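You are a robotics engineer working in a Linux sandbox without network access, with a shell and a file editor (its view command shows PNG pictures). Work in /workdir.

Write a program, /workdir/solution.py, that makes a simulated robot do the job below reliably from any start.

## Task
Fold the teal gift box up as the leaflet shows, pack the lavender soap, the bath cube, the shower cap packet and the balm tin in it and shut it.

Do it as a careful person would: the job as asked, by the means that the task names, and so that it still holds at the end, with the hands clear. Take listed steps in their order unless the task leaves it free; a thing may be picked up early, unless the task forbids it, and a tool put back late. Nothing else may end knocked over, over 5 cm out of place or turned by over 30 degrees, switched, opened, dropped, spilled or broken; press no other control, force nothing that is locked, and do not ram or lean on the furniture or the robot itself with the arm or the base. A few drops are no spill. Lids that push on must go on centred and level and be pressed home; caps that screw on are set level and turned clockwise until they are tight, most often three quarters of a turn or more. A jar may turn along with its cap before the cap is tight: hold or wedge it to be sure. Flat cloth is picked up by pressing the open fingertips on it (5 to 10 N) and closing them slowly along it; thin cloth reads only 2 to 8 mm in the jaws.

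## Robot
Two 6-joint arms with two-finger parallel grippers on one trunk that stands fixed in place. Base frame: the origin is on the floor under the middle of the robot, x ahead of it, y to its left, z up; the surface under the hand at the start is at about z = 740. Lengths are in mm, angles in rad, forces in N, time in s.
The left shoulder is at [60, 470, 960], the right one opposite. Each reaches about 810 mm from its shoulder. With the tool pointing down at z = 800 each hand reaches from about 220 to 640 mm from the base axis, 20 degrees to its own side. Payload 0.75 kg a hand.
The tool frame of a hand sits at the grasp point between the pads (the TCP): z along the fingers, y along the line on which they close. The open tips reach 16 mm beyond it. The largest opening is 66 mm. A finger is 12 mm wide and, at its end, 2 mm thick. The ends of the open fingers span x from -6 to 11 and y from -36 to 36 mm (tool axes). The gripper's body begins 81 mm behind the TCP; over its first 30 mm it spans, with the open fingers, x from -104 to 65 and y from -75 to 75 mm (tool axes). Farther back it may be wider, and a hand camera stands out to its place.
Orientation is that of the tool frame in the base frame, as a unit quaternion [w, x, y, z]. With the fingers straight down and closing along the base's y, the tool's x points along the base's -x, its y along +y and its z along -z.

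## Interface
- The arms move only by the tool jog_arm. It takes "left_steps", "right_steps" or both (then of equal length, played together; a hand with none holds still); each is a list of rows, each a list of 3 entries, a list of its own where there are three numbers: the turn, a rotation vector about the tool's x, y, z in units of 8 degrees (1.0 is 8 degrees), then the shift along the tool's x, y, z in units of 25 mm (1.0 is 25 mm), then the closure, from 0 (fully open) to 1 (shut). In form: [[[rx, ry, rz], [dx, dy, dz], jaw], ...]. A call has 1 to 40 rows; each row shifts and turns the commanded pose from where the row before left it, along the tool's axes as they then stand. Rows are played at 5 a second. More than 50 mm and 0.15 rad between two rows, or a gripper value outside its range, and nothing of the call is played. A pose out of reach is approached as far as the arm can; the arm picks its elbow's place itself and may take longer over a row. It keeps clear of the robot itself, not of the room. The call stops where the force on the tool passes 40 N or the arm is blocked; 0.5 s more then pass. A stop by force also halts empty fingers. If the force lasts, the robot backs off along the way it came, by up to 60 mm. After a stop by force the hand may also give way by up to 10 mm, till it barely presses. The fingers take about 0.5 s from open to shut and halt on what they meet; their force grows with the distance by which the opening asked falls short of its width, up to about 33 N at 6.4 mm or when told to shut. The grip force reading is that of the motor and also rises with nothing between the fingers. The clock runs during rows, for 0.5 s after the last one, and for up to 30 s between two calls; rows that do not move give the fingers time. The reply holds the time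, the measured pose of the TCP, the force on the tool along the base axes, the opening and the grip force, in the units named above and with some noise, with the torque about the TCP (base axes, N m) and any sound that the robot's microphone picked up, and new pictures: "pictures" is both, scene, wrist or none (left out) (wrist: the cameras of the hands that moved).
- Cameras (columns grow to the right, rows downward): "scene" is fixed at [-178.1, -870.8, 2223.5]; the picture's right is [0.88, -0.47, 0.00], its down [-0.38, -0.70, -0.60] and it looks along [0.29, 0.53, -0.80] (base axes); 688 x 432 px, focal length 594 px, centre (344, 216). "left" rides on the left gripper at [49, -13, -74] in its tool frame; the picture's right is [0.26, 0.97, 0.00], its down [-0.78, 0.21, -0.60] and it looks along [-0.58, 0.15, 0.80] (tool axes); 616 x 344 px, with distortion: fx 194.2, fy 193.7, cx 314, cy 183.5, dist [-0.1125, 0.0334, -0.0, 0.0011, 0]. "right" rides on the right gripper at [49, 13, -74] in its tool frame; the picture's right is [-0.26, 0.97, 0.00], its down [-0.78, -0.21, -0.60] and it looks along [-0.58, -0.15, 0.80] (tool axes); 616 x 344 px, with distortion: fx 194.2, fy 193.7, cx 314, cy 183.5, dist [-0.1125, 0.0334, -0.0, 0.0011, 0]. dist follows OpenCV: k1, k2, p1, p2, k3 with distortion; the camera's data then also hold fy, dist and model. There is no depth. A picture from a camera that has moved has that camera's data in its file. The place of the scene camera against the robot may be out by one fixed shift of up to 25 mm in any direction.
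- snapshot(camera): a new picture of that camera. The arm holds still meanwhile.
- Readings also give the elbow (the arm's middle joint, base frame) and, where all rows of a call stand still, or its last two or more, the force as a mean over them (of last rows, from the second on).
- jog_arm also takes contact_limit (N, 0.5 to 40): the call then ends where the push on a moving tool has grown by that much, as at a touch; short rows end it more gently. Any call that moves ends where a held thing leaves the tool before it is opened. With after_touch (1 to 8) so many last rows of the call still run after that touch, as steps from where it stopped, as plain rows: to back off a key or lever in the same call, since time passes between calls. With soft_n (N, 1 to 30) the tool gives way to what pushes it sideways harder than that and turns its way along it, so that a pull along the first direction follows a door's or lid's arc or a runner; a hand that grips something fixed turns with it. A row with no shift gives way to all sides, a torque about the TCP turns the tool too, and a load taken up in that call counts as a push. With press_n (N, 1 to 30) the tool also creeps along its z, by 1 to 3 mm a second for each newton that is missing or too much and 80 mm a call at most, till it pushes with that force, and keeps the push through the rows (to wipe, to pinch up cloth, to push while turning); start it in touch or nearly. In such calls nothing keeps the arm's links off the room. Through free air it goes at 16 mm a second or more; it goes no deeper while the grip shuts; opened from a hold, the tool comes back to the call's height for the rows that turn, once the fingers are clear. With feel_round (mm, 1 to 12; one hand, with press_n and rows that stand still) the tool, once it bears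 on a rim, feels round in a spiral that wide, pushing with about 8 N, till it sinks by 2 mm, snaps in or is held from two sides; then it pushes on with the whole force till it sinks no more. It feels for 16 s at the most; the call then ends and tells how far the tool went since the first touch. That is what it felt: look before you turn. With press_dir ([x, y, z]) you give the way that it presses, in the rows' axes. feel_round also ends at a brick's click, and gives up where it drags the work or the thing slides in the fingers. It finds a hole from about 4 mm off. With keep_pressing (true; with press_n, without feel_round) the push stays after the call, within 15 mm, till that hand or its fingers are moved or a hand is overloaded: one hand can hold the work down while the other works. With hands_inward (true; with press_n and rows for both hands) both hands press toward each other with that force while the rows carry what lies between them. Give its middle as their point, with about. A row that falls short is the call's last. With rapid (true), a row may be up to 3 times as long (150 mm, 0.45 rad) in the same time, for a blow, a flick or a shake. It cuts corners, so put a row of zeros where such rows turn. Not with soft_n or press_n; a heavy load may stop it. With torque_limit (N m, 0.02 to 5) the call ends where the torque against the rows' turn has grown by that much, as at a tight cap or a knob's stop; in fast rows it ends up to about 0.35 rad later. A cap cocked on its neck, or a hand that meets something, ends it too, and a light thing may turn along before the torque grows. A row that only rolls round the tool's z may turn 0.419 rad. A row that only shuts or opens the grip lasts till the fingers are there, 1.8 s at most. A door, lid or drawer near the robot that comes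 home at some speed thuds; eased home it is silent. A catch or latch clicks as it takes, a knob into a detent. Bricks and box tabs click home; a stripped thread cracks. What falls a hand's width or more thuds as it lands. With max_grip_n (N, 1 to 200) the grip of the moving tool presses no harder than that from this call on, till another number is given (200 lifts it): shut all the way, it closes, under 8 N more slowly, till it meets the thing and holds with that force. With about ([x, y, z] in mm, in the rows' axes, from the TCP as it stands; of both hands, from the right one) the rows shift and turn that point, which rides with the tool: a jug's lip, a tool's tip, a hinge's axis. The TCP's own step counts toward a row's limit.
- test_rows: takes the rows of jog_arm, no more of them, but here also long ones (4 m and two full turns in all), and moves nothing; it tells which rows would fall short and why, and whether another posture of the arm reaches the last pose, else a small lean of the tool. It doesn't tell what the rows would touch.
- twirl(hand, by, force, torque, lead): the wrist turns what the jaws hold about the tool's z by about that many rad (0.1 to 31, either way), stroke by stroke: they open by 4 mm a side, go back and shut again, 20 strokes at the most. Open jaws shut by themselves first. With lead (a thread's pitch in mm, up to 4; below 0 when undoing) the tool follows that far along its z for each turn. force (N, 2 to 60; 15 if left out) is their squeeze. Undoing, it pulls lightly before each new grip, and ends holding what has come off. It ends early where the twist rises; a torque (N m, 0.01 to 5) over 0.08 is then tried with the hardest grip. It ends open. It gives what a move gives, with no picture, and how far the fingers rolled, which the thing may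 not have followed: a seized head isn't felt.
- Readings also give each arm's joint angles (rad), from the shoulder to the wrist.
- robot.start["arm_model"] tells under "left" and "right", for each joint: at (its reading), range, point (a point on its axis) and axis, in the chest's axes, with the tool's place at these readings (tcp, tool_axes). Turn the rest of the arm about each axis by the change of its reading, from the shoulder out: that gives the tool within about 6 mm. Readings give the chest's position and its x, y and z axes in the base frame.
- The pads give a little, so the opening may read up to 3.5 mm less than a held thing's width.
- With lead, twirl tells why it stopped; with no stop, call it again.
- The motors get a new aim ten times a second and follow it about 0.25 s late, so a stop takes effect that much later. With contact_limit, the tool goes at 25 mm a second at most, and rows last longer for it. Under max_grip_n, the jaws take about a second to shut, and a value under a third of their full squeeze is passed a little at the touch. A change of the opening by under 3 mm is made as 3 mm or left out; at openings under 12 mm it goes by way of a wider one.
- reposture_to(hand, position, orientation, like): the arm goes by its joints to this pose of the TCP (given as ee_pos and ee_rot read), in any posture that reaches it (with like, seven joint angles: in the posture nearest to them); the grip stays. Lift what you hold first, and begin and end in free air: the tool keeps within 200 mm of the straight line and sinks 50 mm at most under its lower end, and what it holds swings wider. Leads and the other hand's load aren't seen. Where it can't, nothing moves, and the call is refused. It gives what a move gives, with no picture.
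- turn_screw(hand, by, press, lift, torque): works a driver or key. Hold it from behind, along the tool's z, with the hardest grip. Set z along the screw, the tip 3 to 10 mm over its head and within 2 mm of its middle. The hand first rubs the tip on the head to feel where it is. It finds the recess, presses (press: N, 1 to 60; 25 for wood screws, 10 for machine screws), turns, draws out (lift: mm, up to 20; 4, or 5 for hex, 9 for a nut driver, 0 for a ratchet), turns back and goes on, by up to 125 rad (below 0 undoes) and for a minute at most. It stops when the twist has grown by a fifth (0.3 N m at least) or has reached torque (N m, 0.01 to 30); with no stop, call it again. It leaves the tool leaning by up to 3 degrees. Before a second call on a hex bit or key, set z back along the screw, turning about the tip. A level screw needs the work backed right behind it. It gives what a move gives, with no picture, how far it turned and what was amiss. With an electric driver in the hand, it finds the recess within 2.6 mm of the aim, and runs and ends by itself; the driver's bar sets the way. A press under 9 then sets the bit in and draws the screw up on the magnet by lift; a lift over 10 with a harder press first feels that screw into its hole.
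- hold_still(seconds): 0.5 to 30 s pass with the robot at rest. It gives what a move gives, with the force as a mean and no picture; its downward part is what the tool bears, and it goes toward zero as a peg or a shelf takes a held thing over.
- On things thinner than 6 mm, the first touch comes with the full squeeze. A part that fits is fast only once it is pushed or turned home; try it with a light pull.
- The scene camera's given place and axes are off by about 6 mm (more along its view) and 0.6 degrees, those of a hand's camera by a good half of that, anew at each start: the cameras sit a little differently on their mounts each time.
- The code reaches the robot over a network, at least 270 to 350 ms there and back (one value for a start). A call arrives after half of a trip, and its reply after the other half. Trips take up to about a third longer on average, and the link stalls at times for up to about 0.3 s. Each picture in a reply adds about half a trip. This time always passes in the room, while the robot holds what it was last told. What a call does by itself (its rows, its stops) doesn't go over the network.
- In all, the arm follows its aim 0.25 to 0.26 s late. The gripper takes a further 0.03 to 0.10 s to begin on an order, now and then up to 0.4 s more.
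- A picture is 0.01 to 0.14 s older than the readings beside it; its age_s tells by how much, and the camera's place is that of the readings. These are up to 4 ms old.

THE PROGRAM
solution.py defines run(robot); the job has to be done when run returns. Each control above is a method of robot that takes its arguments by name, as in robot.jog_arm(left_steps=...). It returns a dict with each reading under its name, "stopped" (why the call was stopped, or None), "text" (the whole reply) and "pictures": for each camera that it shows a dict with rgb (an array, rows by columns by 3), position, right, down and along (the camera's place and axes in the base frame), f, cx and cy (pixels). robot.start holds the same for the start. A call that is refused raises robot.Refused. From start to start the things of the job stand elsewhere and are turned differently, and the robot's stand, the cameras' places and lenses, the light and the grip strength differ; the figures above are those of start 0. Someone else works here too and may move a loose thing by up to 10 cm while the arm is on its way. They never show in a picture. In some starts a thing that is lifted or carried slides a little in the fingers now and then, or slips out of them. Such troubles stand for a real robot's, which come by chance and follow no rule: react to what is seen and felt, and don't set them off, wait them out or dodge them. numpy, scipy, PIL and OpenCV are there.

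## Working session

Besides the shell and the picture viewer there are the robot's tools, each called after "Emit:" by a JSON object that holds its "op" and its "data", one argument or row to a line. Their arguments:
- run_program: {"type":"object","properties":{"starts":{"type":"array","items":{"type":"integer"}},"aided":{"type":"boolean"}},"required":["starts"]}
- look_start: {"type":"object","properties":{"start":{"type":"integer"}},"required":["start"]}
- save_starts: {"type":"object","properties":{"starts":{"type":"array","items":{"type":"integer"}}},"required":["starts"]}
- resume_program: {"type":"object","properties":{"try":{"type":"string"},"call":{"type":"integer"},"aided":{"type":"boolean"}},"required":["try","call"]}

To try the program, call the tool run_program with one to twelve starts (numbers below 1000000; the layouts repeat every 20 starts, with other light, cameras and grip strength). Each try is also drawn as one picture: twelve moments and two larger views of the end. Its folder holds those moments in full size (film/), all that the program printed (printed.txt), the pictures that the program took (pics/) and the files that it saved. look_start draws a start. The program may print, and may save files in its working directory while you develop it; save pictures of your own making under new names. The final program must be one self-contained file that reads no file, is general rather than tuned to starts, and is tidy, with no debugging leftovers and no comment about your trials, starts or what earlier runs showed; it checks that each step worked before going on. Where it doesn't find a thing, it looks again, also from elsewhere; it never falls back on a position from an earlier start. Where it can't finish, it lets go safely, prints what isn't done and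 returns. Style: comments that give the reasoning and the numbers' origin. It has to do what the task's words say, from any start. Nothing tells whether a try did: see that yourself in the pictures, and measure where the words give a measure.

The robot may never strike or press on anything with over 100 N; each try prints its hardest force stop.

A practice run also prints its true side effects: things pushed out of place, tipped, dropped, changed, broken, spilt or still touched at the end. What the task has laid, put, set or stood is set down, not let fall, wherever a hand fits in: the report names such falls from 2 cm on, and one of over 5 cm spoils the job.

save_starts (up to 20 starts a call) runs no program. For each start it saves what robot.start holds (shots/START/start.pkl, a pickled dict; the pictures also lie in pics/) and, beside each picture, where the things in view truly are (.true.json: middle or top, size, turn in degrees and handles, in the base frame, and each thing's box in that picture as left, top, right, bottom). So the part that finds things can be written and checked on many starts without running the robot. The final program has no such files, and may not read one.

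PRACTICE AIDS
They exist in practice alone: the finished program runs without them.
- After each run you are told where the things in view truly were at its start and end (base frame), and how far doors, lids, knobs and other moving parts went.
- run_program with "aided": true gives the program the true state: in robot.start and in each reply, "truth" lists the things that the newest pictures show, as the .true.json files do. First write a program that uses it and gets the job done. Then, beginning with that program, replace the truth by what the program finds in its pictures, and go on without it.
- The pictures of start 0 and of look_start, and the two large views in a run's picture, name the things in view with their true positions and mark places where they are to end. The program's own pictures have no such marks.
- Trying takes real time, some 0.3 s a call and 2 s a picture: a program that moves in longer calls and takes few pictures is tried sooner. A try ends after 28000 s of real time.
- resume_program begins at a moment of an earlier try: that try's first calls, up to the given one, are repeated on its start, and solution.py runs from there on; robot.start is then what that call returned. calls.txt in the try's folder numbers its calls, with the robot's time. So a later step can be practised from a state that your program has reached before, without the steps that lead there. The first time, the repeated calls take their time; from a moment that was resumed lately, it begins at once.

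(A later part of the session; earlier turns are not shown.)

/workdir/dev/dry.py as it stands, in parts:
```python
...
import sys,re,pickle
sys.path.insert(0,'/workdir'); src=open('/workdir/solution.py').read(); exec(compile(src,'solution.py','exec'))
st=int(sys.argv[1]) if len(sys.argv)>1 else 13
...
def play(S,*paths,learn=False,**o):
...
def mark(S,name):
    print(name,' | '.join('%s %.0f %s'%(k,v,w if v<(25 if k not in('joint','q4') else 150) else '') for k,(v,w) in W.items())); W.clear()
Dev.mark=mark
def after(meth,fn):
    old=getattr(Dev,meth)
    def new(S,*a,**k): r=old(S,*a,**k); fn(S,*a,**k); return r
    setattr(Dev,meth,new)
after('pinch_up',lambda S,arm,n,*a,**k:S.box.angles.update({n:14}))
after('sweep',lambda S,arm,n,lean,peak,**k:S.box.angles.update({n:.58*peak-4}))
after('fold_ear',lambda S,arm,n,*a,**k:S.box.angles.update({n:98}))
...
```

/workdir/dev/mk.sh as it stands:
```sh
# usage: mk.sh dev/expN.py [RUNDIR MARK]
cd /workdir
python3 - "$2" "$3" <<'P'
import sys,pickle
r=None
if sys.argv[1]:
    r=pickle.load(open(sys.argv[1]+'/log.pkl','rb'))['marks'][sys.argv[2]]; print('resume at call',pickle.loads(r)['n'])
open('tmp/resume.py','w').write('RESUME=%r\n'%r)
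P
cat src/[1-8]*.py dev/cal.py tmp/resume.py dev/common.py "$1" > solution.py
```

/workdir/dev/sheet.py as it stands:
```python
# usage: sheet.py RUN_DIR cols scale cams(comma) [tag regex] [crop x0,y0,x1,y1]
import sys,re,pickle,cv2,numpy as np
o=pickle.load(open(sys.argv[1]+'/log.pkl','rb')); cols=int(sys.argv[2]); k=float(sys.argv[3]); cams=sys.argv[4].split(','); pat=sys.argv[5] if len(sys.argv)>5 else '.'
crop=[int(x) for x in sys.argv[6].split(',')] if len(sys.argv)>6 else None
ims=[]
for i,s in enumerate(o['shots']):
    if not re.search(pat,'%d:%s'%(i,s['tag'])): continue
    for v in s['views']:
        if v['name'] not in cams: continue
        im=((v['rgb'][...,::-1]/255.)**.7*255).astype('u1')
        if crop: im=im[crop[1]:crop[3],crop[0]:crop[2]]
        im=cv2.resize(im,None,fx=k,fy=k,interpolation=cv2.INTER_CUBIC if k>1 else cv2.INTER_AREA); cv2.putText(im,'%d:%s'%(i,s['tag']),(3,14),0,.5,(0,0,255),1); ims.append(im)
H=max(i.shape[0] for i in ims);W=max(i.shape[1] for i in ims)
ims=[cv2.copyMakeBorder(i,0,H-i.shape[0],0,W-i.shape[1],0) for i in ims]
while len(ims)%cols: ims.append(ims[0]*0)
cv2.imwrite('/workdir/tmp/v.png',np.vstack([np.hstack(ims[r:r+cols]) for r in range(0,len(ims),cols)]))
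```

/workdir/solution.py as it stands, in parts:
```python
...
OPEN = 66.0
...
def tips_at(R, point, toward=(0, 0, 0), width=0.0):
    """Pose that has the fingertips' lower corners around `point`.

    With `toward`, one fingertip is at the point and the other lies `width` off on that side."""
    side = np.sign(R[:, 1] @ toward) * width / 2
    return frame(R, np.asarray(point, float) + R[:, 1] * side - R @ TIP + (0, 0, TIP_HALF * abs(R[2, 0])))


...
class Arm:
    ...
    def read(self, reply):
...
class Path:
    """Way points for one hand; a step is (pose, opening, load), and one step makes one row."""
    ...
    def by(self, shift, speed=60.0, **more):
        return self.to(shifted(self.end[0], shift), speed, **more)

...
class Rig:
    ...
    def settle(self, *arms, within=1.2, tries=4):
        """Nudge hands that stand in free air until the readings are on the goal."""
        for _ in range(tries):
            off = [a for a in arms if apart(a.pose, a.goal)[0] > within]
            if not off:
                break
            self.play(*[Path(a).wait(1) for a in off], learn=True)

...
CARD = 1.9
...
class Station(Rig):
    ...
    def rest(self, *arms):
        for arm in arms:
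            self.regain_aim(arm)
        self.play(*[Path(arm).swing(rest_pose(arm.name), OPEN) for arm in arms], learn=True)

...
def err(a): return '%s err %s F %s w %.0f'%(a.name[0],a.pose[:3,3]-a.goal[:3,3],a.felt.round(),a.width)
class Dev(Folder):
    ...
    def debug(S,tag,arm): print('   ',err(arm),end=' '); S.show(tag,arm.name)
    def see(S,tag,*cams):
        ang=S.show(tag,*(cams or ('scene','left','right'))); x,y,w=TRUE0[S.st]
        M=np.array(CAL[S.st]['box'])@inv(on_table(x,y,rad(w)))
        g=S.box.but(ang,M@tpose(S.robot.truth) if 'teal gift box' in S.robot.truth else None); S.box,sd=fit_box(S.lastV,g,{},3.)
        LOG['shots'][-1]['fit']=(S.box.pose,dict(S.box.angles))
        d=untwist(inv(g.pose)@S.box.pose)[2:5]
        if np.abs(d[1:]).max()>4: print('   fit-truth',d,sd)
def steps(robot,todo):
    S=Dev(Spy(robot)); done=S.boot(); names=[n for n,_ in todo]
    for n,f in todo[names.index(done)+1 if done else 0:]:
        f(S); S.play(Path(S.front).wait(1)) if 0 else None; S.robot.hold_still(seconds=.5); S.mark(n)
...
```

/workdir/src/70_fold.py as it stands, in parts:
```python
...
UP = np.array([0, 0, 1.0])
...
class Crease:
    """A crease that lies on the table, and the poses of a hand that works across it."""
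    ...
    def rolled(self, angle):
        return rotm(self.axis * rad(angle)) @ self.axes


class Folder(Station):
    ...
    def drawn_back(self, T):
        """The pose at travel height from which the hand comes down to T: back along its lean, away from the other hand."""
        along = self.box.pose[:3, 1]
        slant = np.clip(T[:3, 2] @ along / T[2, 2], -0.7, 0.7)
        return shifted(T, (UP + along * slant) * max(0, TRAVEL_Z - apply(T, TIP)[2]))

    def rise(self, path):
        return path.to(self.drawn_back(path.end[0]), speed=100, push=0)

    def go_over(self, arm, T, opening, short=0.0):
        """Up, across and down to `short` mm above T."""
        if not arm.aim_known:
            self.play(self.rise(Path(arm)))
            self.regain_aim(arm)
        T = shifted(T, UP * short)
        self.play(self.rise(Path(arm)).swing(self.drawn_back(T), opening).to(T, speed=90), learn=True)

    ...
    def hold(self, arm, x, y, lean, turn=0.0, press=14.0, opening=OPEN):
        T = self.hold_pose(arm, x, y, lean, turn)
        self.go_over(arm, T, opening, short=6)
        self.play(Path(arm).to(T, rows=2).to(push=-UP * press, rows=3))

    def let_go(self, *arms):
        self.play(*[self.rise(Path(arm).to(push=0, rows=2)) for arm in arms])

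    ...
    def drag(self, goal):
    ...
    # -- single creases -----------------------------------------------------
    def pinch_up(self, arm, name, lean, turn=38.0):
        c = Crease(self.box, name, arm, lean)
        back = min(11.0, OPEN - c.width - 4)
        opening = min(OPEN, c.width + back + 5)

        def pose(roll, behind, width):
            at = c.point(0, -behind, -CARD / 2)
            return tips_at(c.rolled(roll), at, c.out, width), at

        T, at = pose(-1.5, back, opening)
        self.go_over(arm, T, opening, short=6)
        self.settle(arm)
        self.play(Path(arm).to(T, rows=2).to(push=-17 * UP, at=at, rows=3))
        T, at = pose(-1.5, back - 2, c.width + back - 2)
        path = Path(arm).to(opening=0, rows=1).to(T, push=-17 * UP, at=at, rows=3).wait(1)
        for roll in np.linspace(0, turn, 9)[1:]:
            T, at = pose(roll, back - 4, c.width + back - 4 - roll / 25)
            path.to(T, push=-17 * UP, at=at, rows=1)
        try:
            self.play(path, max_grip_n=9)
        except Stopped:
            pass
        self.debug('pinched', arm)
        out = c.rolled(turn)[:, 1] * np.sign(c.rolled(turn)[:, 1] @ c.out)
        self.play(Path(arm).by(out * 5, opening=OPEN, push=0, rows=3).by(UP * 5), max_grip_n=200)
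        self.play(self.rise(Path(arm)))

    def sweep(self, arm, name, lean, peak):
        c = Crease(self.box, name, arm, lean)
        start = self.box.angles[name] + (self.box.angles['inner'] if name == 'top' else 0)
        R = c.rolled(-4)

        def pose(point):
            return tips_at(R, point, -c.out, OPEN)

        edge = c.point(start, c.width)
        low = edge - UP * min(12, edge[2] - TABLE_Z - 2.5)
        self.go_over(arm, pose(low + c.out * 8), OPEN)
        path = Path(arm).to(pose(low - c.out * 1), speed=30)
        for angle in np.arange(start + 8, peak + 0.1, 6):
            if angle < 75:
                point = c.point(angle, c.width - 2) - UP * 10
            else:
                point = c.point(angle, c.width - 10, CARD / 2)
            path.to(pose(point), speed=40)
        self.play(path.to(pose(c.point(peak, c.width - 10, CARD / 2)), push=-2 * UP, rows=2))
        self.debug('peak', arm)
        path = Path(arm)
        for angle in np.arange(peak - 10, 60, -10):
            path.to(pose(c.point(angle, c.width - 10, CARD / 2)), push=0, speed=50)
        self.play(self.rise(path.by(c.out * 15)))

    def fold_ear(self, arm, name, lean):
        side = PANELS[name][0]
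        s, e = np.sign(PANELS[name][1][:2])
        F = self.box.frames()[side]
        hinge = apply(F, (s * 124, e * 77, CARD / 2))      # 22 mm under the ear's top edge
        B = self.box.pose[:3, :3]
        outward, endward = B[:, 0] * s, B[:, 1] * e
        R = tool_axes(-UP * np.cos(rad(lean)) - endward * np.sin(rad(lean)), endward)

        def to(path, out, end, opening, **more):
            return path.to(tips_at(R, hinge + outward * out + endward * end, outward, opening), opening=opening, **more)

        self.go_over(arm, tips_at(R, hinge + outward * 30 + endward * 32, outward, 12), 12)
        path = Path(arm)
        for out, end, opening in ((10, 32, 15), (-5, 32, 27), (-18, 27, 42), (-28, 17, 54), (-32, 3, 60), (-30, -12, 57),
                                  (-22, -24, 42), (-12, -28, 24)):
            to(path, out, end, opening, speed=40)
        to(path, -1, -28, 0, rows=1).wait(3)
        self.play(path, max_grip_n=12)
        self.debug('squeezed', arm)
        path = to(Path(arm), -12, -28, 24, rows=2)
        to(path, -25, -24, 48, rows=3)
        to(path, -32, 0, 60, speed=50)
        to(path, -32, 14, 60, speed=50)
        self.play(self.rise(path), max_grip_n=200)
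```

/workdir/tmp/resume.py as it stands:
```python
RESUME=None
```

Emit:
{"op": "run_program", "data": {
  "starts": [19],
  "aided": true
}}

```text
start 19: the program crashed; ended at 202 s after 95 calls; force stops 0; side effects: guest box is still touched; picture: runs/017_start19/film.png
truly, at the start (base frame, mm): teal gift box middle [440.0, 63.0, 741.0], turned -177.0 degrees; lavender soap middle [318.0, 325.0, 751.0], turned -116.0 degrees; teal gift box inside top [440.0, 62.0, 742.0], turned -177.0 degrees; bath cube middle [569.0, -326.0, 752.0], turned -103.0 degrees; shower cap packet middle [528.0, -432.0, 749.0], turned -101.0 degrees; balm tin middle [582.0, 297.0, 750.0], turned -24.0 degrees; teal gift box right lid wing middle [340.0, -155.0, 741.0], turned to 0.0 degrees (shut 90.0, open 0.0); teal gift box wall top middle [432.0, 197.0, 741.0], turned to -0.0 degrees (shut 90.0, open 0.0); teal gift box right front ear middle [312.0, 162.0, 741.0], turned to -0.0 degrees (shut 90.0, open 0.0); teal gift box front wall middle [434.0, 168.0, 741.0], turned to -0.0 degrees (shut 90.0, open 0.0); teal gift box inner wall middle [430.0, 224.0, 741.0], turned to -0.0 degrees (shut 90.0, open 0.0); teal gift box lid middle [452.0, -145.0, 741.0], turned to 0.0 degrees (shut 90.0, open 0.0); teal gift box lid flap middle [458.0, -242.0, 741.0], turned to 0.0 degrees (shut 90.0, open 0.0); teal gift box right back ear middle [325.0, -49.0, 741.0], turned to 0.0 degrees (shut 90.0, open 0.0); teal gift box right side middle [318.0, 56.0, 741.0], turned to 0.0 degrees (shut 90.0, open 0.0); teal gift box back wall middle [446.0, -43.0, 741.0], turned to -0.0 degrees (shut 90.0, open 0.0)
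truly, at the end (base frame, mm): teal gift box middle [395.0, 26.0, 741.0], turned -172.0 degrees; lavender soap middle [318.0, 325.0, 751.0], turned -116.0 degrees; teal gift box inside top [395.0, 25.0, 742.0], turned -172.0 degrees; bath cube middle [569.0, -326.0, 752.0], turned -103.0 degrees; shower cap packet middle [528.0, -432.0, 749.0], turned -101.0 degrees; balm tin middle [582.0, 297.0, 750.0], turned -24.0 degrees; teal gift box right back ear middle [308.0, -93.0, 766.0], turned to 0.4 degrees (shut 90.0, open 0.0); teal gift box front wall middle [379.0, 131.0, 741.0], turned to 0.6 degrees (shut 90.0, open 0.0); teal gift box right side middle [293.0, 11.0, 766.0], turned to 74.6 degrees (shut 90.0, open 0.0); teal gift box back wall middle [410.0, -79.0, 741.0], turned to 0.0 degrees (shut 90.0, open 0.0); teal gift box left side middle [515.0, 44.0, 741.0], turned to 0.2 degrees (shut 90.0, open 0.0); teal gift box wall top middle [375.0, 159.0, 742.0], turned to -0.2 degrees (shut 90.0, open 0.0); teal gift box right lid wing middle [313.0, -199.0, 741.0], turned to 0.5 degrees (shut 90.0, open 0.0); teal gift box right front ear middle [277.0, 116.0, 766.0], turned to -1.2 degrees (shut 90.0, open 0.0); teal gift box inner wall middle [371.0, 186.0, 742.0], turned to 0.6 degrees (shut 90.0, open 0.0); teal gift box left front ear middle [500.0, 149.0, 742.0], turned to 1.1 degrees (shut 90.0, open 0.0)
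truly, parts that move: teal gift box right lid wing turns from 90 (shut) to 0 (open) degrees: 0 at the start, 0 to 0.5 on the way, 0.5 at the end; teal gift box wall top turns from 90 (shut) to 0 (open) degrees: -0 at the start, -0.2 to 0.3 on the way, -0.2 at the end; teal gift box right front ear turns from 90 (shut) to 0 (open) degrees: -0 at the start, -1.4 to 1.4 on the way, -1.2 at the end; teal gift box front wall turns from 90 (shut) to 0 (open) degrees: -0 at the start, -0.2 to 0.6 on the way, 0.6 at the end; teal gift box inner wall turns from 90 (shut) to 0 (open) degrees: -0 at the start, -0 to 1.3 on the way, 0.6 at the end; teal gift box lid turns from 90 (shut) to 0 (open) degrees: 0 at the start, -0.2 to 0 on the way, -0 at the end; teal gift box lid flap turns from 90 (shut) to 0 (open) degrees: 0 at the start, 0 to 0.3 on the way, 0.3 at the end; teal gift box right back ear turns from 90 (shut) to 0 (open) degrees: 0 at the start, -2 to 1.5 on the way, 0.4 at the end
-2 side+:139
[36] swept t=71 413 43 741 -180.0  ear_b+:-1 side+:74
== mark near call 37
[42] held t=80 402 27 741 180.0  
    l err [-12.3   2.7 -10.4] F [-8.  3. 12.] w 18 [46] pinched t=94 402 26 741 -180.0  
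[51] pinch t=99 401 26 741 -180.0  
    l err [-1.8  2.6 -3. ] F [-6.  4. -1.] w 66 [54] peak t=112 400 26 741 -179.0  
[58] swept t=117 400 26 741 -179.0  
== mark far call 59
[66] held t=133 394 11 741 -178.0  
    l err [-0.  -0.1 -0.5] F [ 5. -6. -1.] w 0 [69] squeezed t=145 396 7 741 -179.0  ear_f+:0 side+:95
[73] ear t=150 396 6 741 -179.0  ear_f+:1
    l err [ 0.8 -0.7  3.1] F [ 1. -0. -1.] w 0 [76] squeezed t=162 388 8 741 -174.0  
[80] ear t=167 388 8 741 -174.0  
== mark ears_f call 81
[88] held t=184 389 16 741 -174.0  
    r err [ 0.9  0.8 -0.2] F [-0.  1. -1.] w 0 [91] squeezed t=196 395 26 741 -172.0  ear_b+:2 ear_f+:-1 side+:90
[95] ear t=200 395 26 741 -172.0  ear_b+:0 ear_f+:-1
Traceback (most recent call last):
  File "solution.py", line 1029, in run
    steps(robot,[('drag',s_drag),('near',side(1)),('far',side(-1)),('ears_f',ears('f')),('ears_b',ears('b'))])
    ~~~~~^^^^^^^^^^^^^^^^^^^^^^^^^^^^^^^^^^^^^^^^^^^^^^^^^^^^^^^^^^^^^^^^^^^^^^^^^^^^^^^^^^^^^^^^^^^^^^^^^^^^^
  File "solution.py", line 1009, in steps
    f(S); S.play(Path(S.front).wait(1)) if 0 else None; S.robot.hold_still(seconds=.5); S.mark(n)
    ~^^^
  File "solution.py", line 1026, in f
    S.fold_ear(arm,'ear_'+e+sg,20 if e=='f' else 30); S.see('ear')
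    ~~~~~~~~~~^^^^^^^^^^^^^^^^^^^^^^^^^^^^^^^^^^^^^^
  File "solution.py", line 938, in fold_ear
    self.go_over(arm, tips_at(R, hinge + outward * 30 + endward * 32, outward, 12), 12)
    ~~~~~~~~~~~~^^^^^^^^^^^^^^^^^^^^^^^^^^^^^^^^^^^^^^^^^^^^^^^^^^^^^^^^^^^^^^^^^^^^^^^
  File "solution.py", line 839, in go_over
    self.play(self.rise(Path(arm)).swing(self.drawn_back(T), opening).to(T, speed=90), learn=True)
    ~~~~~~~~~^^^^^^^^^^^^^^^^^^^^^^^^^^^^^^^^^^^^^^^^^^^^^^^^^^^^^^^^^^^^^^^^^^^^^^^^^^^^^^^^^^^^^
  File "solution.py", line 366, in play
    plans = [self.aims(p, rows) for p in paths]
             ~~~~~~~~~^^^^^^^^^
  File "solution.py", line 356, in aims
    raise Failed('the %s hand cannot reach %s' % (arm.name, T[:3, 3].round()))
<run_path>.Failed: the right hand cannot reach [570. -80. 773.]
```

```bash
cd /workdir && head -14 runs/017_start19/printed.txt; python3 dev/sheet.py runs/017_start19 3 .66 left,scene '^(1|2|7|8|13):'
```

```text
[14] dragged t=28 404 52 741 -178.0  
== mark drag call 15
[20] held t=36 403 50 741 -178.0  
    l err [10.8 12.9 -8.5] F [  9. -10.  11.] w 23 [24] pinched t=48 403 50 741 -178.0  
[29] pinch t=54 408 46 741 -177.0  
    l err [-2.5 -0.1 -0.7] F [-4.  1.  1.] w 66 [32] peak t=66 413 43 741 -180.0  ear_b+:-2 side+:139
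[36] swept t=71 413 43 741 -180.0  ear_b+:-1 side+:74
== mark near call 37
[42] held t=80 402 27 741 180.0  
    l err [-12.3   2.7 -10.4] F [-8.  3. 12.] w 18 [46] pinched t=94 402 26 741 -180.0  
[51] pinch t=99 401 26 741 -180.0  
    l err [-1.8  2.6 -3. ] F [-6.  4. -1.] w 66 [54] peak t=112 400 26 741 -179.0  
[58] swept t=117 400 26 741 -179.0  
== mark far call 59
```

View /workdir/tmp/v.png

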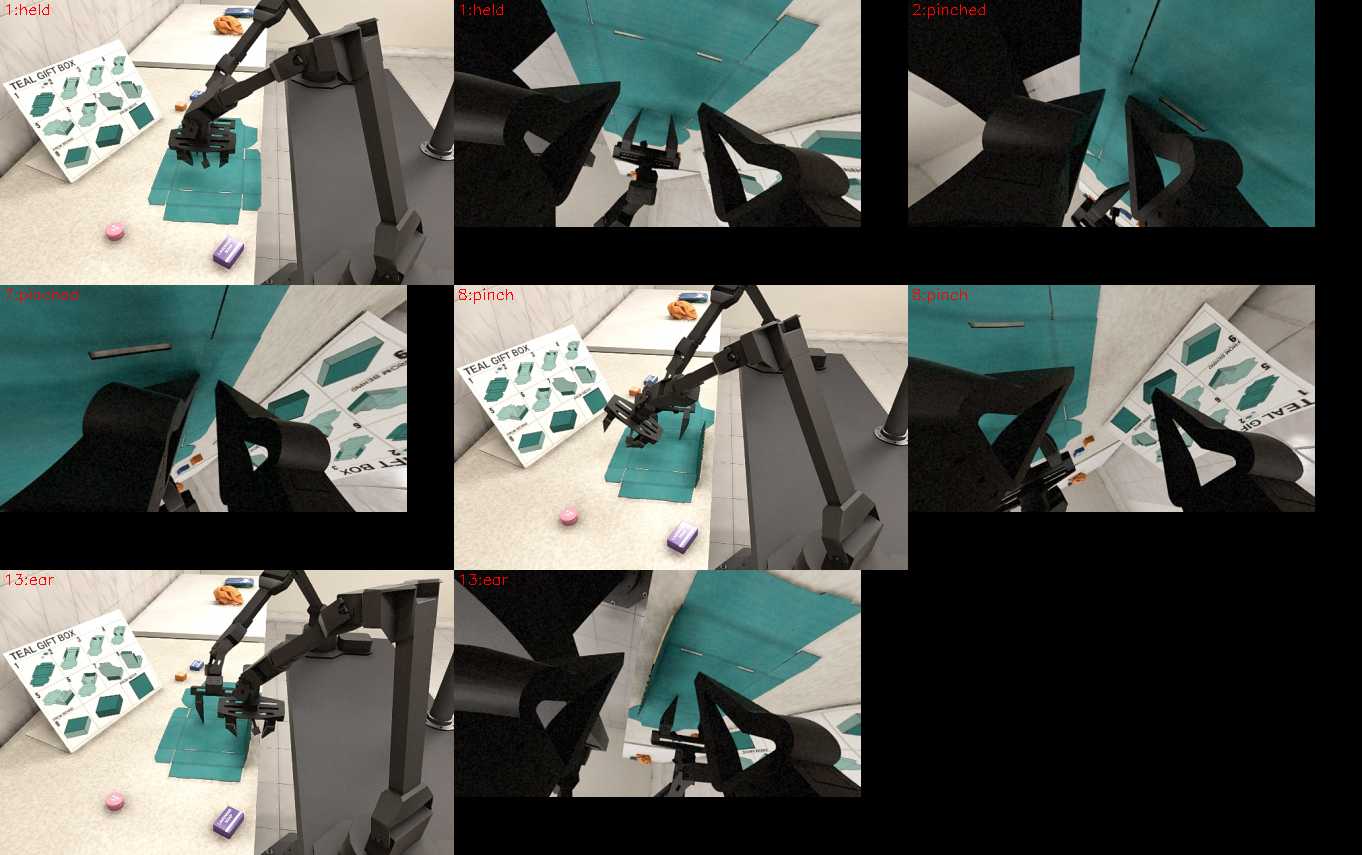

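```bash
cd /workdir && python3 - <<'E'
s=open('src/70_fold.py').read()
s=s.replace("""    def rise(self, path):
        return path.to(self.drawn_back(path.end[0]), speed=100, push=0)
""","""    def rise(self, path):
        if path.end[2].any():
            path.to(push=0, rows=2).by(UP * 6, rows=2)
        return path.to(self.drawn_back(path.end[0]), speed=100)
""")
s=s.replace("self.rise(Path(arm).to(push=0, rows=2)) for","self.rise(Path(arm)) for")
i=s.index("    def pinch_up"); j=s.index("    def fold_ear")
s=s[:i]+'''    def sweep(self, arm, name, lean, peak):
        c = Crease(self.box, name, arm, lean)
        R = c.rolled(-5)

        def pose(point):
            return tips_at(R, point, -c.out, OPEN)

        edge = c.point(0, c.width, CARD / 2)
        self.go_over(arm, pose(edge + c.out * 6), OPEN, short=5)
        self.settle(arm)
        self.play(Path(arm).to(pose(edge + c.out * 6), push=-3 * UP, at=edge, rows=3))
        print('   down', err(arm))
        self.play(Path(arm).to(pose(edge - c.out * 2), push=-3 * UP - 8 * c.out, at=edge, rows=4))
        print('   in', err(arm))
        path = Path(arm).to(push=-7 * c.out, at=edge, rows=1)
        for angle in (6, 14, 24, 34, 44):
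            point = c.point(angle, c.width - 2, CARD / 2)
            path.to(pose(point), push=-(7 - angle / 10) * c.out, at=point, rows=1)
        self.play(path)
        self.debug('lifted', arm)
        path = Path(arm)
        for angle in np.arange(50, peak + 0.1, 6):
            point = c.point(angle, c.width - np.interp(angle, (44, 80), (2, 10)), CARD / 2)
            path.to(pose(point), push=0, speed=40)
        self.play(path.to(pose(c.point(peak, c.width - 10, CARD / 2)), push=-2 * UP, rows=2))
        self.debug('peak', arm)
        path = Path(arm)
        for angle in np.arange(peak - 10, 60, -10):
            path.to(pose(c.point(angle, c.width - 10, CARD / 2)), push=0, speed=50)
        self.play(self.rise(path.by(c.out * 15)))

'''+s[j:]
open('src/70_fold.py','w').write(s)
s=open('dev/dry.py').read()
s=s.replace("after('pinch_up',lambda S,arm,n,*a,**k:S.box.angles.update({n:14}))\n","").replace("exec(compile(src,'solution.py','exec'))","exec(compile(src,'solution.py','exec')); _p=print\ndef print(*a,**k): pass").replace("    print(name,","    _p(name,")
open('dev/dry.py','w').write(s)
E
cat > dev/exp10.py <<'E'
def s_drag(S):
    S.drag(S.station); S.see('dragged')
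def side(sg):
    def f(S):
        n='side'+('+' if sg*S.near>0 else '-')
        if sg<0: S.hold(S.back,0,74,40)
        S.see('held')
        S.sweep(S.front,n,25,150); S.see('swept')
    return f
def wing(sg):
    def f(S):
        n='wing'+('+' if sg*S.near>0 else '-')
        if sg<0: S.let_go(S.back); S.rest(S.back); S.hold(S.front,0,140,33)
        S.see('held')
        S.sweep(S.back,n,30,172); S.see('swept')
    return f
def run(robot):
    steps(robot,[('drag',s_drag),('far',side(-1)),('near',side(1)),('wfar',wing(-1)),('wnear',wing(1))])
E
sh dev/mk.sh dev/exp10.py; python3 dev/dry.py 13 2>&1 | tail -6
```

```text
drag plat 141  | table 54  | leaf 78  | reach 68  | joint 275  | q4 525  | card 53  | hands 77 
far plat 145  | table 28  | leaf 25 sweep:886 | reach 43  | joint 189  | q4 500  | card 52  | hands 27 
near plat 16 sweep:886 | table 52  | leaf 89  | reach 74  | joint 505  | q4 178  | card 52  | hands 27 
wfar plat 68  | table 28  | leaf 33  | reach 41  | joint 129 hold:852 | q4 452  | card 29  | hands 2 sweep:900
wnear plat 27  | table 43  | leaf 88  | reach 132  | joint 410  | q4 295  | card 49  | hands 2 sweep:900
```

```bash
cd /workdir; ls; ls src dev runs
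```

```text
dev
pics
runs
shots
solution.py
src
start0
tmp
dev:
cache.py
cal.pkl
cal.py
common.py
dry.py
exp1.py
exp10.py
exp2.py
exp3.py
exp4.py
exp5.py
exp6.py
exp7.py
exp8.py
exp9.py
kin.py
lib.py
mk.sh
mont.py
plot.py
sheet.py
t1.py
t10.py
t11.py
t12.py
t13.py
t2.py
t3.py
t4.py
t5.py
t6.py
t7.py
t8.py
t9.py

runs:
002_start19
003_start11
003_start19
004_start19
005_start19
006_start19
007_start19
008_start19
009_start0
009_start13
009_start19
009_start7
010_start13
011_start13
012_start13
013_start13
014_start13
015_start13
016_start0
016_start13
017_start19

src:
10_geom.py
15_body.py
20_motion.py
30_box.py
40_vision.py
50_calib.py
60_eyes.py
70_fold.py
```

```bash
cd /workdir; cat src/10_geom.py src/15_body.py src/20_motion.py
```

```text
import numpy as np
import cv2
from scipy.optimize import least_squares
from scipy.spatial.transform import Rotation

rad, deg = np.radians, np.degrees
HANDS = ('left', 'right')
TABLE_Z = 740.0


class Failed(Exception):
    """A step could not be done; the text says which."""


# --------------------------------------------------------------------------
# Rigid transforms (4 x 4, mm)
# --------------------------------------------------------------------------
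def Rx(a):
    c, s = np.cos(a), np.sin(a)
    return np.array([[1, 0, 0], [0, c, -s], [0, s, c]])


def Ry(a):
    c, s = np.cos(a), np.sin(a)
    return np.array([[c, 0, s], [0, 1, 0], [-s, 0, c]])


def Rz(a):
    c, s = np.cos(a), np.sin(a)
    return np.array([[c, -s, 0], [s, c, 0], [0, 0, 1]])


def rotm(v):
    return cv2.Rodrigues(np.asarray(v, float))[0]


def rotvec(R):
    return Rotation.from_matrix(R).as_rotvec()


def frame(R=None, p=(0, 0, 0)):
    T = np.eye(4)
    T[:3, 3] = p
    if R is not None:
        T[:3, :3] = R
    return T


def inv(T):
    return frame(T[:3, :3].T, -T[:3, :3].T @ T[:3, 3])


def apply(T, P):
    return np.asarray(P, float) @ T[:3, :3].T + T[:3, 3]


def twist(x):
    """Small motion from six numbers: turn (mrad), shift (mm)."""
    return frame(rotm(np.asarray(x[:3]) / 1000), x[3:6])


def untwist(T):
    return np.r_[rotvec(T[:3, :3]) * 1000, T[:3, 3]]


def shifted(T, d):
    return frame(T[:3, :3], T[:3, 3] + np.asarray(d, float))


def blend(A, B, u):
    R = A[:3, :3] @ rotm(rotvec(A[:3, :3].T @ B[:3, :3]) * u)
    return frame(R, A[:3, 3] + (B[:3, 3] - A[:3, 3]) * u)


def apart(A, B):
    """Distance (mm) and angle (rad) between two poses."""
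    cos = (np.trace(A[:3, :3].T @ B[:3, :3]) - 1) / 2
    return np.linalg.norm(A[:3, 3] - B[:3, 3]), np.arccos(np.clip(cos, -1, 1))


def unit(v):
    v = np.asarray(v, float)
    return v / (np.linalg.norm(v, axis=-1, keepdims=True) + 1e-12)


def wrap(a):
    return (a + np.pi) % (2 * np.pi) - np.pi


def yaw_of(T):
    return np.arctan2(T[1, 0], T[0, 0])


def on_table(x, y, yaw):
    return frame(Rz(yaw), (x, y, TABLE_Z))


# --------------------------------------------------------------------------
# Arm kinematics.  Lengths and ranges are those of robot.start["arm_model"],
# turned back to zero angles; the unused third joint is left out.
# --------------------------------------------------------------------------
UPPER_ARM = np.array([59.5, 0, 300.0])
FOREARM, WRIST_TO_TCP = 300.0, 199.8
Q_LOW = np.array([-3.054, -1.815, 0.035, -3.054, -1.832, -3.054])
Q_HIGH = np.array([3.054, 1.2217, 3.106, 3.054, 2.199, 3.054])
SHOULDER = {'left': np.array([60.0, 470, 960]), 'right': np.array([60.0, -470, 960])}
JOINT_SIGN = {'left': np.array([-1, 1, 1, -1, 1, -1]), 'right': np.ones(6)}
DOWN = np.diag([-1.0, 1, -1])


def chain(hand, q):
    """A point on each joint's axis, the axes, and the tool's pose."""
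    R0 = Rz(q[0])
    R1 = R0 @ Ry(q[1])
    R2 = R1 @ Ry(q[2])
    R3 = R2 @ Rz(q[3])
    R4 = R3 @ Ry(q[4])
    R5 = R4 @ Rz(q[5])
    S = SHOULDER[hand]
    E = S + R1 @ UPPER_ARM
    W = E + R2[:, 2] * FOREARM
    axes = np.array([R0[:, 2], R0[:, 1], R0[:, 1], R2[:, 2], R3[:, 1], R4[:, 2]])
    return np.array([S, S, E, W, W, W]), axes, frame(R5, W + R5[:, 2] * WRIST_TO_TCP)


def fk(hand, q):
    return chain(hand, q)[2]


def levers(hand, q):
    """Motion of the TCP (mm) per rad of each joint, 3 x 6."""
    points, axes, T = chain(hand, q)
    return np.cross(axes, T[:3, 3] - points).T


def ik(hand, T, near):
    """Elbow-up joint angles for a pose, with the wrist nearest to `near`; None beyond reach."""
    W = T[:3, 3] - WRIST_TO_TCP * T[:3, 2] - SHOULDER[hand]
    r = np.hypot(W[0], W[1])
    upper, kink = np.hypot(UPPER_ARM[0], UPPER_ARM[2]), np.arctan2(UPPER_ARM[0], UPPER_ARM[2])
    cos = (r * r + W[2] ** 2 - upper ** 2 - FOREARM ** 2) / (2 * upper * FOREARM)
    if abs(cos) > 1:
        return None
    bend = np.arccos(cos)
    q0 = np.arctan2(W[1], W[0])
    q1 = np.arctan2(r, W[2]) - np.arctan2(FOREARM * np.sin(bend), upper + FOREARM * cos) - kink
    M = (Rz(q0) @ Ry(q1 + bend + kink)).T @ T[:3, :3]
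    a, b, c = np.arctan2(M[1, 2], M[0, 2]), np.arccos(np.clip(M[2, 2], -1, 1)), np.arctan2(M[2, 1], -M[2, 0])
    wrists = [near[3:] + wrap(np.array(w) - near[3:]) for w in ([a, b, c], [a + np.pi, -b, c + np.pi])]
    return np.r_[q0, q1, bend + kink, min(wrists, key=lambda w: np.abs(w - near[3:]).sum())]


def in_range(q, margin=0.0):
    return q is not None and bool(np.all(q >= Q_LOW + margin) and np.all(q <= Q_HIGH - margin))


def gravity_torque(hand, q):
    """Rough load on each joint (N m) from typical link masses (kg); it sets friction and sag."""
    points, axes, T = chain(hand, q)
    S, E, W = points[1:4]
    links = [(0.8, S + (E - S) * 0.7, 1), (0.32, E + (W - E) * 0.35, 2), (0.41, E + (W - E) * 0.83, 3),
             (0.12, W + T[:3, 2] * 45, 4), (0.85, W + T[:3, 2] * 105 - T[:3, 0] * 25, 5)]
    torque = np.zeros(6)
    for mass, centre, last in links:
        arm = (centre - points)[:last + 1]
        torque[:last + 1] += 9.81e-3 * mass * (arm[:, 0] * axes[:last + 1, 1] - arm[:, 1] * axes[:last + 1, 0])
    return torque



# --------------------------------------------------------------------------
# The gripper's shape, as blocks (x0, x1, y0, y1, z0, z1) in the tool frame.
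# Sizes are the stated ones, filled in from pictures of one hand by the other.
# --------------------------------------------------------------------------
OPEN = 66.0
TIP = np.array([2.5, 0, 15.7])      # middle of the line between the fingertips
TIP_HALF = 4.5                      # half the width of a fingertip
BODY = [(-18, 35, -75, 75, -110, -75),      # rail
        (35, 68, -35, 35, -100, -70),       # camera
        (-125, -30, -25, 25, -160, -100),   # bracket opposite the camera
        (-30, 30, -35, 35, -240, -110)]     # wrist
FINGER = [(-3, 8, 0, 4, 8, 15.7), (-8, 13, 0, 9, -5, 8), (-15, 20, 0, 16, -22, -5), (-27, 32, 0, 27, -75, -22)]
PLATFORM = np.array([(-400, 180, -680, 680, 770, 830)], float)      # the plate that the arms stand on


def gripper_blocks(width, fingers=True):
    blocks = list(BODY)
    for x0, x1, y0, y1, z0, z1 in FINGER if fingers else []:
        blocks += [(x0, x1, width / 2 + y0, width / 2 + y1, z0, z1), (x0, x1, -width / 2 - y1, -width / 2 - y0, z0, z1)]
    return np.array(blocks, float)


def block_points(blocks):
    grid = np.stack(np.meshgrid(*[(0, 0.5, 1)] * 3), -1).reshape(-1, 3)
    return (blocks[:, None, ::2] + grid * (blocks[:, None, 1::2] - blocks[:, None, ::2])).reshape(-1, 3)


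def gap_to_blocks(points, blocks):
    """Least distance from points to blocks; below zero inside one."""
    d = np.maximum(blocks[:, ::2] - points[:, None], points[:, None] - blocks[:, 1::2])
    return (np.linalg.norm(np.maximum(d, 0), axis=2) + np.minimum(d.max(2), 0)).min()


def gap_between_hands(A, width_a, B, width_b):
    a, b = gripper_blocks(width_a), gripper_blocks(width_b)
    return min(gap_to_blocks(apply(inv(B) @ A, block_points(a)), b), gap_to_blocks(apply(inv(A) @ B, block_points(b)), a))


def tool_axes(fingers, camera_side):
    """Orientation with the fingers along one direction and the hand's camera toward another."""
    z = unit(fingers)
    x = unit(np.asarray(camera_side, float) - z * (z @ camera_side))
    return np.array([x, np.cross(z, x), z]).T


def tips_at(R, point, toward=(0, 0, 0), width=0.0):
    """Pose that has the fingertips' lower corners around `point`.

    With `toward`, one fingertip is at the point and the other lies `width` off on that side."""
    side = np.sign(R[:, 1] @ toward) * width / 2
    return frame(R, np.asarray(point, float) + R[:, 1] * side - R @ TIP + (0, 0, TIP_HALF * abs(R[2, 0])))


# --------------------------------------------------------------------------
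# Motion.  All poses here are true ones: the readings plus the joint offsets
# that the calibration finds.
# --------------------------------------------------------------------------
STIFFNESS = np.array([43.0, 265, 227, 10, 37, 10])     # N m / rad of the joints
ROW_TIME = 0.2
USUAL_WRIST = np.array([0, 0, 0, 0, 1.2, 0])
NO_LOAD = np.zeros(6)


class Stopped(Failed):
    """The robot cut a move short."""


class Arm:
    def __init__(self, name, reply):
        self.name = name
        self.side = np.sign(SHOULDER[name][1])
        self.offset = np.zeros(6)       # true minus read joint angles
        self.mount = np.eye(4)          # true camera against the camera as given
        self.trim = np.zeros(6)         # learnt rest error of the joints
        self.read(reply)
        self.opening = OPEN             # what the fingers were last told
        self.forget_aim()

    def forget_aim(self):
        """After a stop the motors' aim is only known to lie near the readings."""
        self.aim, self.goal, self.load, self.aim_known = self.q.copy(), self.pose, NO_LOAD, False

    def read(self, reply):
        coarse = np.array(reply[self.name + '_joint angles'])[[0, 1, 3, 4, 5, 6]] * JOINT_SIGN[self.name]
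        # The position is given more finely than the angles, so it corrects them.
        J = levers(self.name, coarse)
        miss = np.array(reply[self.name + '_ee_pos']) - fk(self.name, coarse)[:3, 3]
        self.q = coarse + J.T @ np.linalg.solve(J @ J.T + 1e4 * np.eye(3), miss)
        self.width = reply[self.name + '_width']
        self.felt = np.array(reply[self.name + '_ft_force'])

    @property
    def pose(self):
        return fk(self.name, self.q + self.offset)

    def joints(self, T, near=None):
        """Joint readings at which the tool truly has pose T."""
        q = ik(self.name, T, (self.q if near is None else near) + self.offset)
        return None if q is None else q - self.offset

    def aim_for(self, q, way, load):
        """The aim that brings the soft joints to q, moving in direction `way` (-1..1 each), under a load.

        Sag and dead band (mrad) were fitted to the rest errors after free moves."""
        g = gravity_torque(self.name, q)
        sag = np.array([0, 2.7 * g[1] + 1, 4, 8.5 * g[3], 4 * g[4], 0]) / 1000
        band = np.array([2.5, 6.5 + 1.5 * abs(g[1]), 7.5, 3.3, 5.2, 5]) / 1000
        points, axes, T = chain(self.name, q + self.offset)
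        torque = np.cross(axes, T[:3, 3] - points) @ load[:3] + axes @ load[3:]
        return np.clip(q - sag - self.trim + way * band + torque / 1000 / STIFFNESS, Q_LOW + 0.003, Q_HIGH - 0.003)


class Path:
    """Way points for one hand; a step is (pose, opening, load), and one step makes one row."""

    def __init__(self, arm):
        self.arm = arm
        self.steps = []
        self.end = (arm.goal, arm.opening, arm.load)

    def to(self, T=None, speed=60.0, opening=None, push=None, at=None, rows=None):
        """Straight on to T, at `speed` mm/s (a rad of turn counts as 200 mm).

        `push` is the force (N) that the hand is to put on the work by then, at the point `at`."""
        A, opening0, load0 = self.end
        T = A if T is None else T
        opening = opening0 if opening is None else opening
        load = load0
        if push is not None:
            lever = T[:3, :3] @ TIP if at is None else at - T[:3, 3]
            load = np.r_[np.zeros(3) + push, np.cross(lever, np.zeros(3) + push)]
        length, angle = apart(A, T)
        n = rows or max(1, int(np.ceil(max(length, 200 * angle) / (speed * ROW_TIME))))
        for u in np.arange(1, n + 1) / n:
            self.steps.append((blend(A, T, u), opening0 + (opening - opening0) * u, load0 + (load - load0) * u))
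        self.end = self.steps[-1]
        return self

    def by(self, shift, speed=60.0, **more):
        return self.to(shifted(self.end[0], shift), speed, **more)

    def wait(self, rows):
        return self.to(rows=rows)

    def swing(self, T, opening=None, speed=170.0):
        """On to T along a line that is straight in the joints, for long moves in free air."""
        arm = self.arm
        q0, q1 = ik(arm.name, self.end[0], arm.q), ik(arm.name, T, USUAL_WRIST)
        if q1 is None:
            raise Failed('the %s hand cannot reach %s' % (arm.name, T[:3, 3].round()))
        n = int(np.abs((q1 - q0) * [550, 550, 400, 200, 200, 150]).max() / (speed * ROW_TIME)) + 1
        for u in np.arange(1, n + 1) / n:
            self.to(fk(arm.name, q0 + (q1 - q0) * u), opening=opening, push=0, rows=1)
        return self


class Rig:
    def __init__(self, robot):
        self.robot = robot
        self.reply = robot.start
        self.arms = {h: Arm(h, robot.start) for h in HANDS}

    def take(self, reply):
        self.reply = reply
        for arm in self.arms.values():
            arm.read(reply)

    def regain_aim(self, arm):
        """Rows count from the motors' aim; one absolute move, in free air, makes it known."""
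        if not arm.aim_known:
            T = fk(arm.name, arm.aim)
            x, y, z, w = Rotation.from_matrix(T[:3, :3]).as_quat()
            like = np.insert(arm.aim * JOINT_SIGN[arm.name], 2, 0.0)
            self.take(self.robot.reposture_to(hand=arm.name, position=T[:3, 3].tolist(), orientation=[w, x, y, z],
                                              like=like.tolist()))
            arm.aim_known = True

    def aims(self, path, rows):
        """Joint aims and openings for a path, drawn out to `rows` rows."""
        arm = path.arm
        steps = path.steps + [path.end] * (rows - len(path.steps))
        q, way, out = arm.q, np.zeros(6), []
        for T, opening, load in steps:
            new = arm.joints(T, q)
            if not in_range(new):
                raise Failed('the %s hand cannot reach %s' % (arm.name, T[:3, 3].round()))
            way = np.clip(way + (new - q) / 0.002, -1, 1)
            q = new
            out.append((arm.aim_for(q, way, load), opening))
        # Two rows let the joints arrive; the last takes the friction lead off, so they do not creep on.
        return out + [out[-1]] * 2 + [(arm.aim_for(q, 0, load), opening)], q, way

    def play(self, *paths, learn=False, **options):
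        """Play paths of one or both hands together."""
        rows = max(len(p.steps) for p in paths)
        plans = [self.aims(p, rows) for p in paths]
        table = []      # per row, the row of each hand
        last = [p.arm.aim for p in paths]
        for k in range(rows + 3):
            new = [plan[0][k] for plan in plans]
            moves = [apart(fk(p.arm.name, a), fk(p.arm.name, b)) for p, a, (b, _) in zip(paths, last, new)]
            parts = int(max(max(d / 45, a / 0.135) for d, a in moves)) + 1     # limits of one row
            for i in range(parts):
                line = []
                for p, a, (b, opening) in zip(paths, last, new):
                    D = inv(fk(p.arm.name, a + (b - a) * i / parts)) @ fk(p.arm.name, a + (b - a) * (i + 1) / parts)
                    line.append([(deg(rotvec(D[:3, :3])) / 8).tolist(), (D[:3, 3] / 25).tolist(),
                                 float(np.clip(1 - opening / OPEN, 0, 1))])
                table.append(line)
            last = [b for b, _ in new]
        for part in np.array_split(np.arange(len(table)), (len(table) + 39) // 40):
            steps = {p.arm.name + '_steps': [table[k][i] for k in part] for i, p in enumerate(paths)}
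            self.take(self.robot.jog_arm(**steps, **options))
            if self.reply['stopped'] or any('out of reach' in key for key in self.reply):
                for p in paths:
                    p.arm.forget_aim()
                    p.arm.opening = p.arm.width
                raise Stopped('a move was cut short: %s' % (self.reply['stopped'] or 'out of reach'))
        for p, (aims, q, way) in zip(paths, plans):
            arm = p.arm
            arm.aim = aims[-1][0]
            arm.goal, arm.opening, arm.load = p.end
            if learn:
                arm.trim += 0.2 * np.clip(arm.q - q, -0.01, 0.01) * (np.abs(way) > 0.99)

    def settle(self, *arms, within=1.2, tries=4):
        """Nudge hands that stand in free air until the readings are on the goal."""
        for _ in range(tries):
            off = [a for a in arms if apart(a.pose, a.goal)[0] > within]
            if not off:
                break
            self.play(*[Path(a).wait(1) for a in off], learn=True)
```

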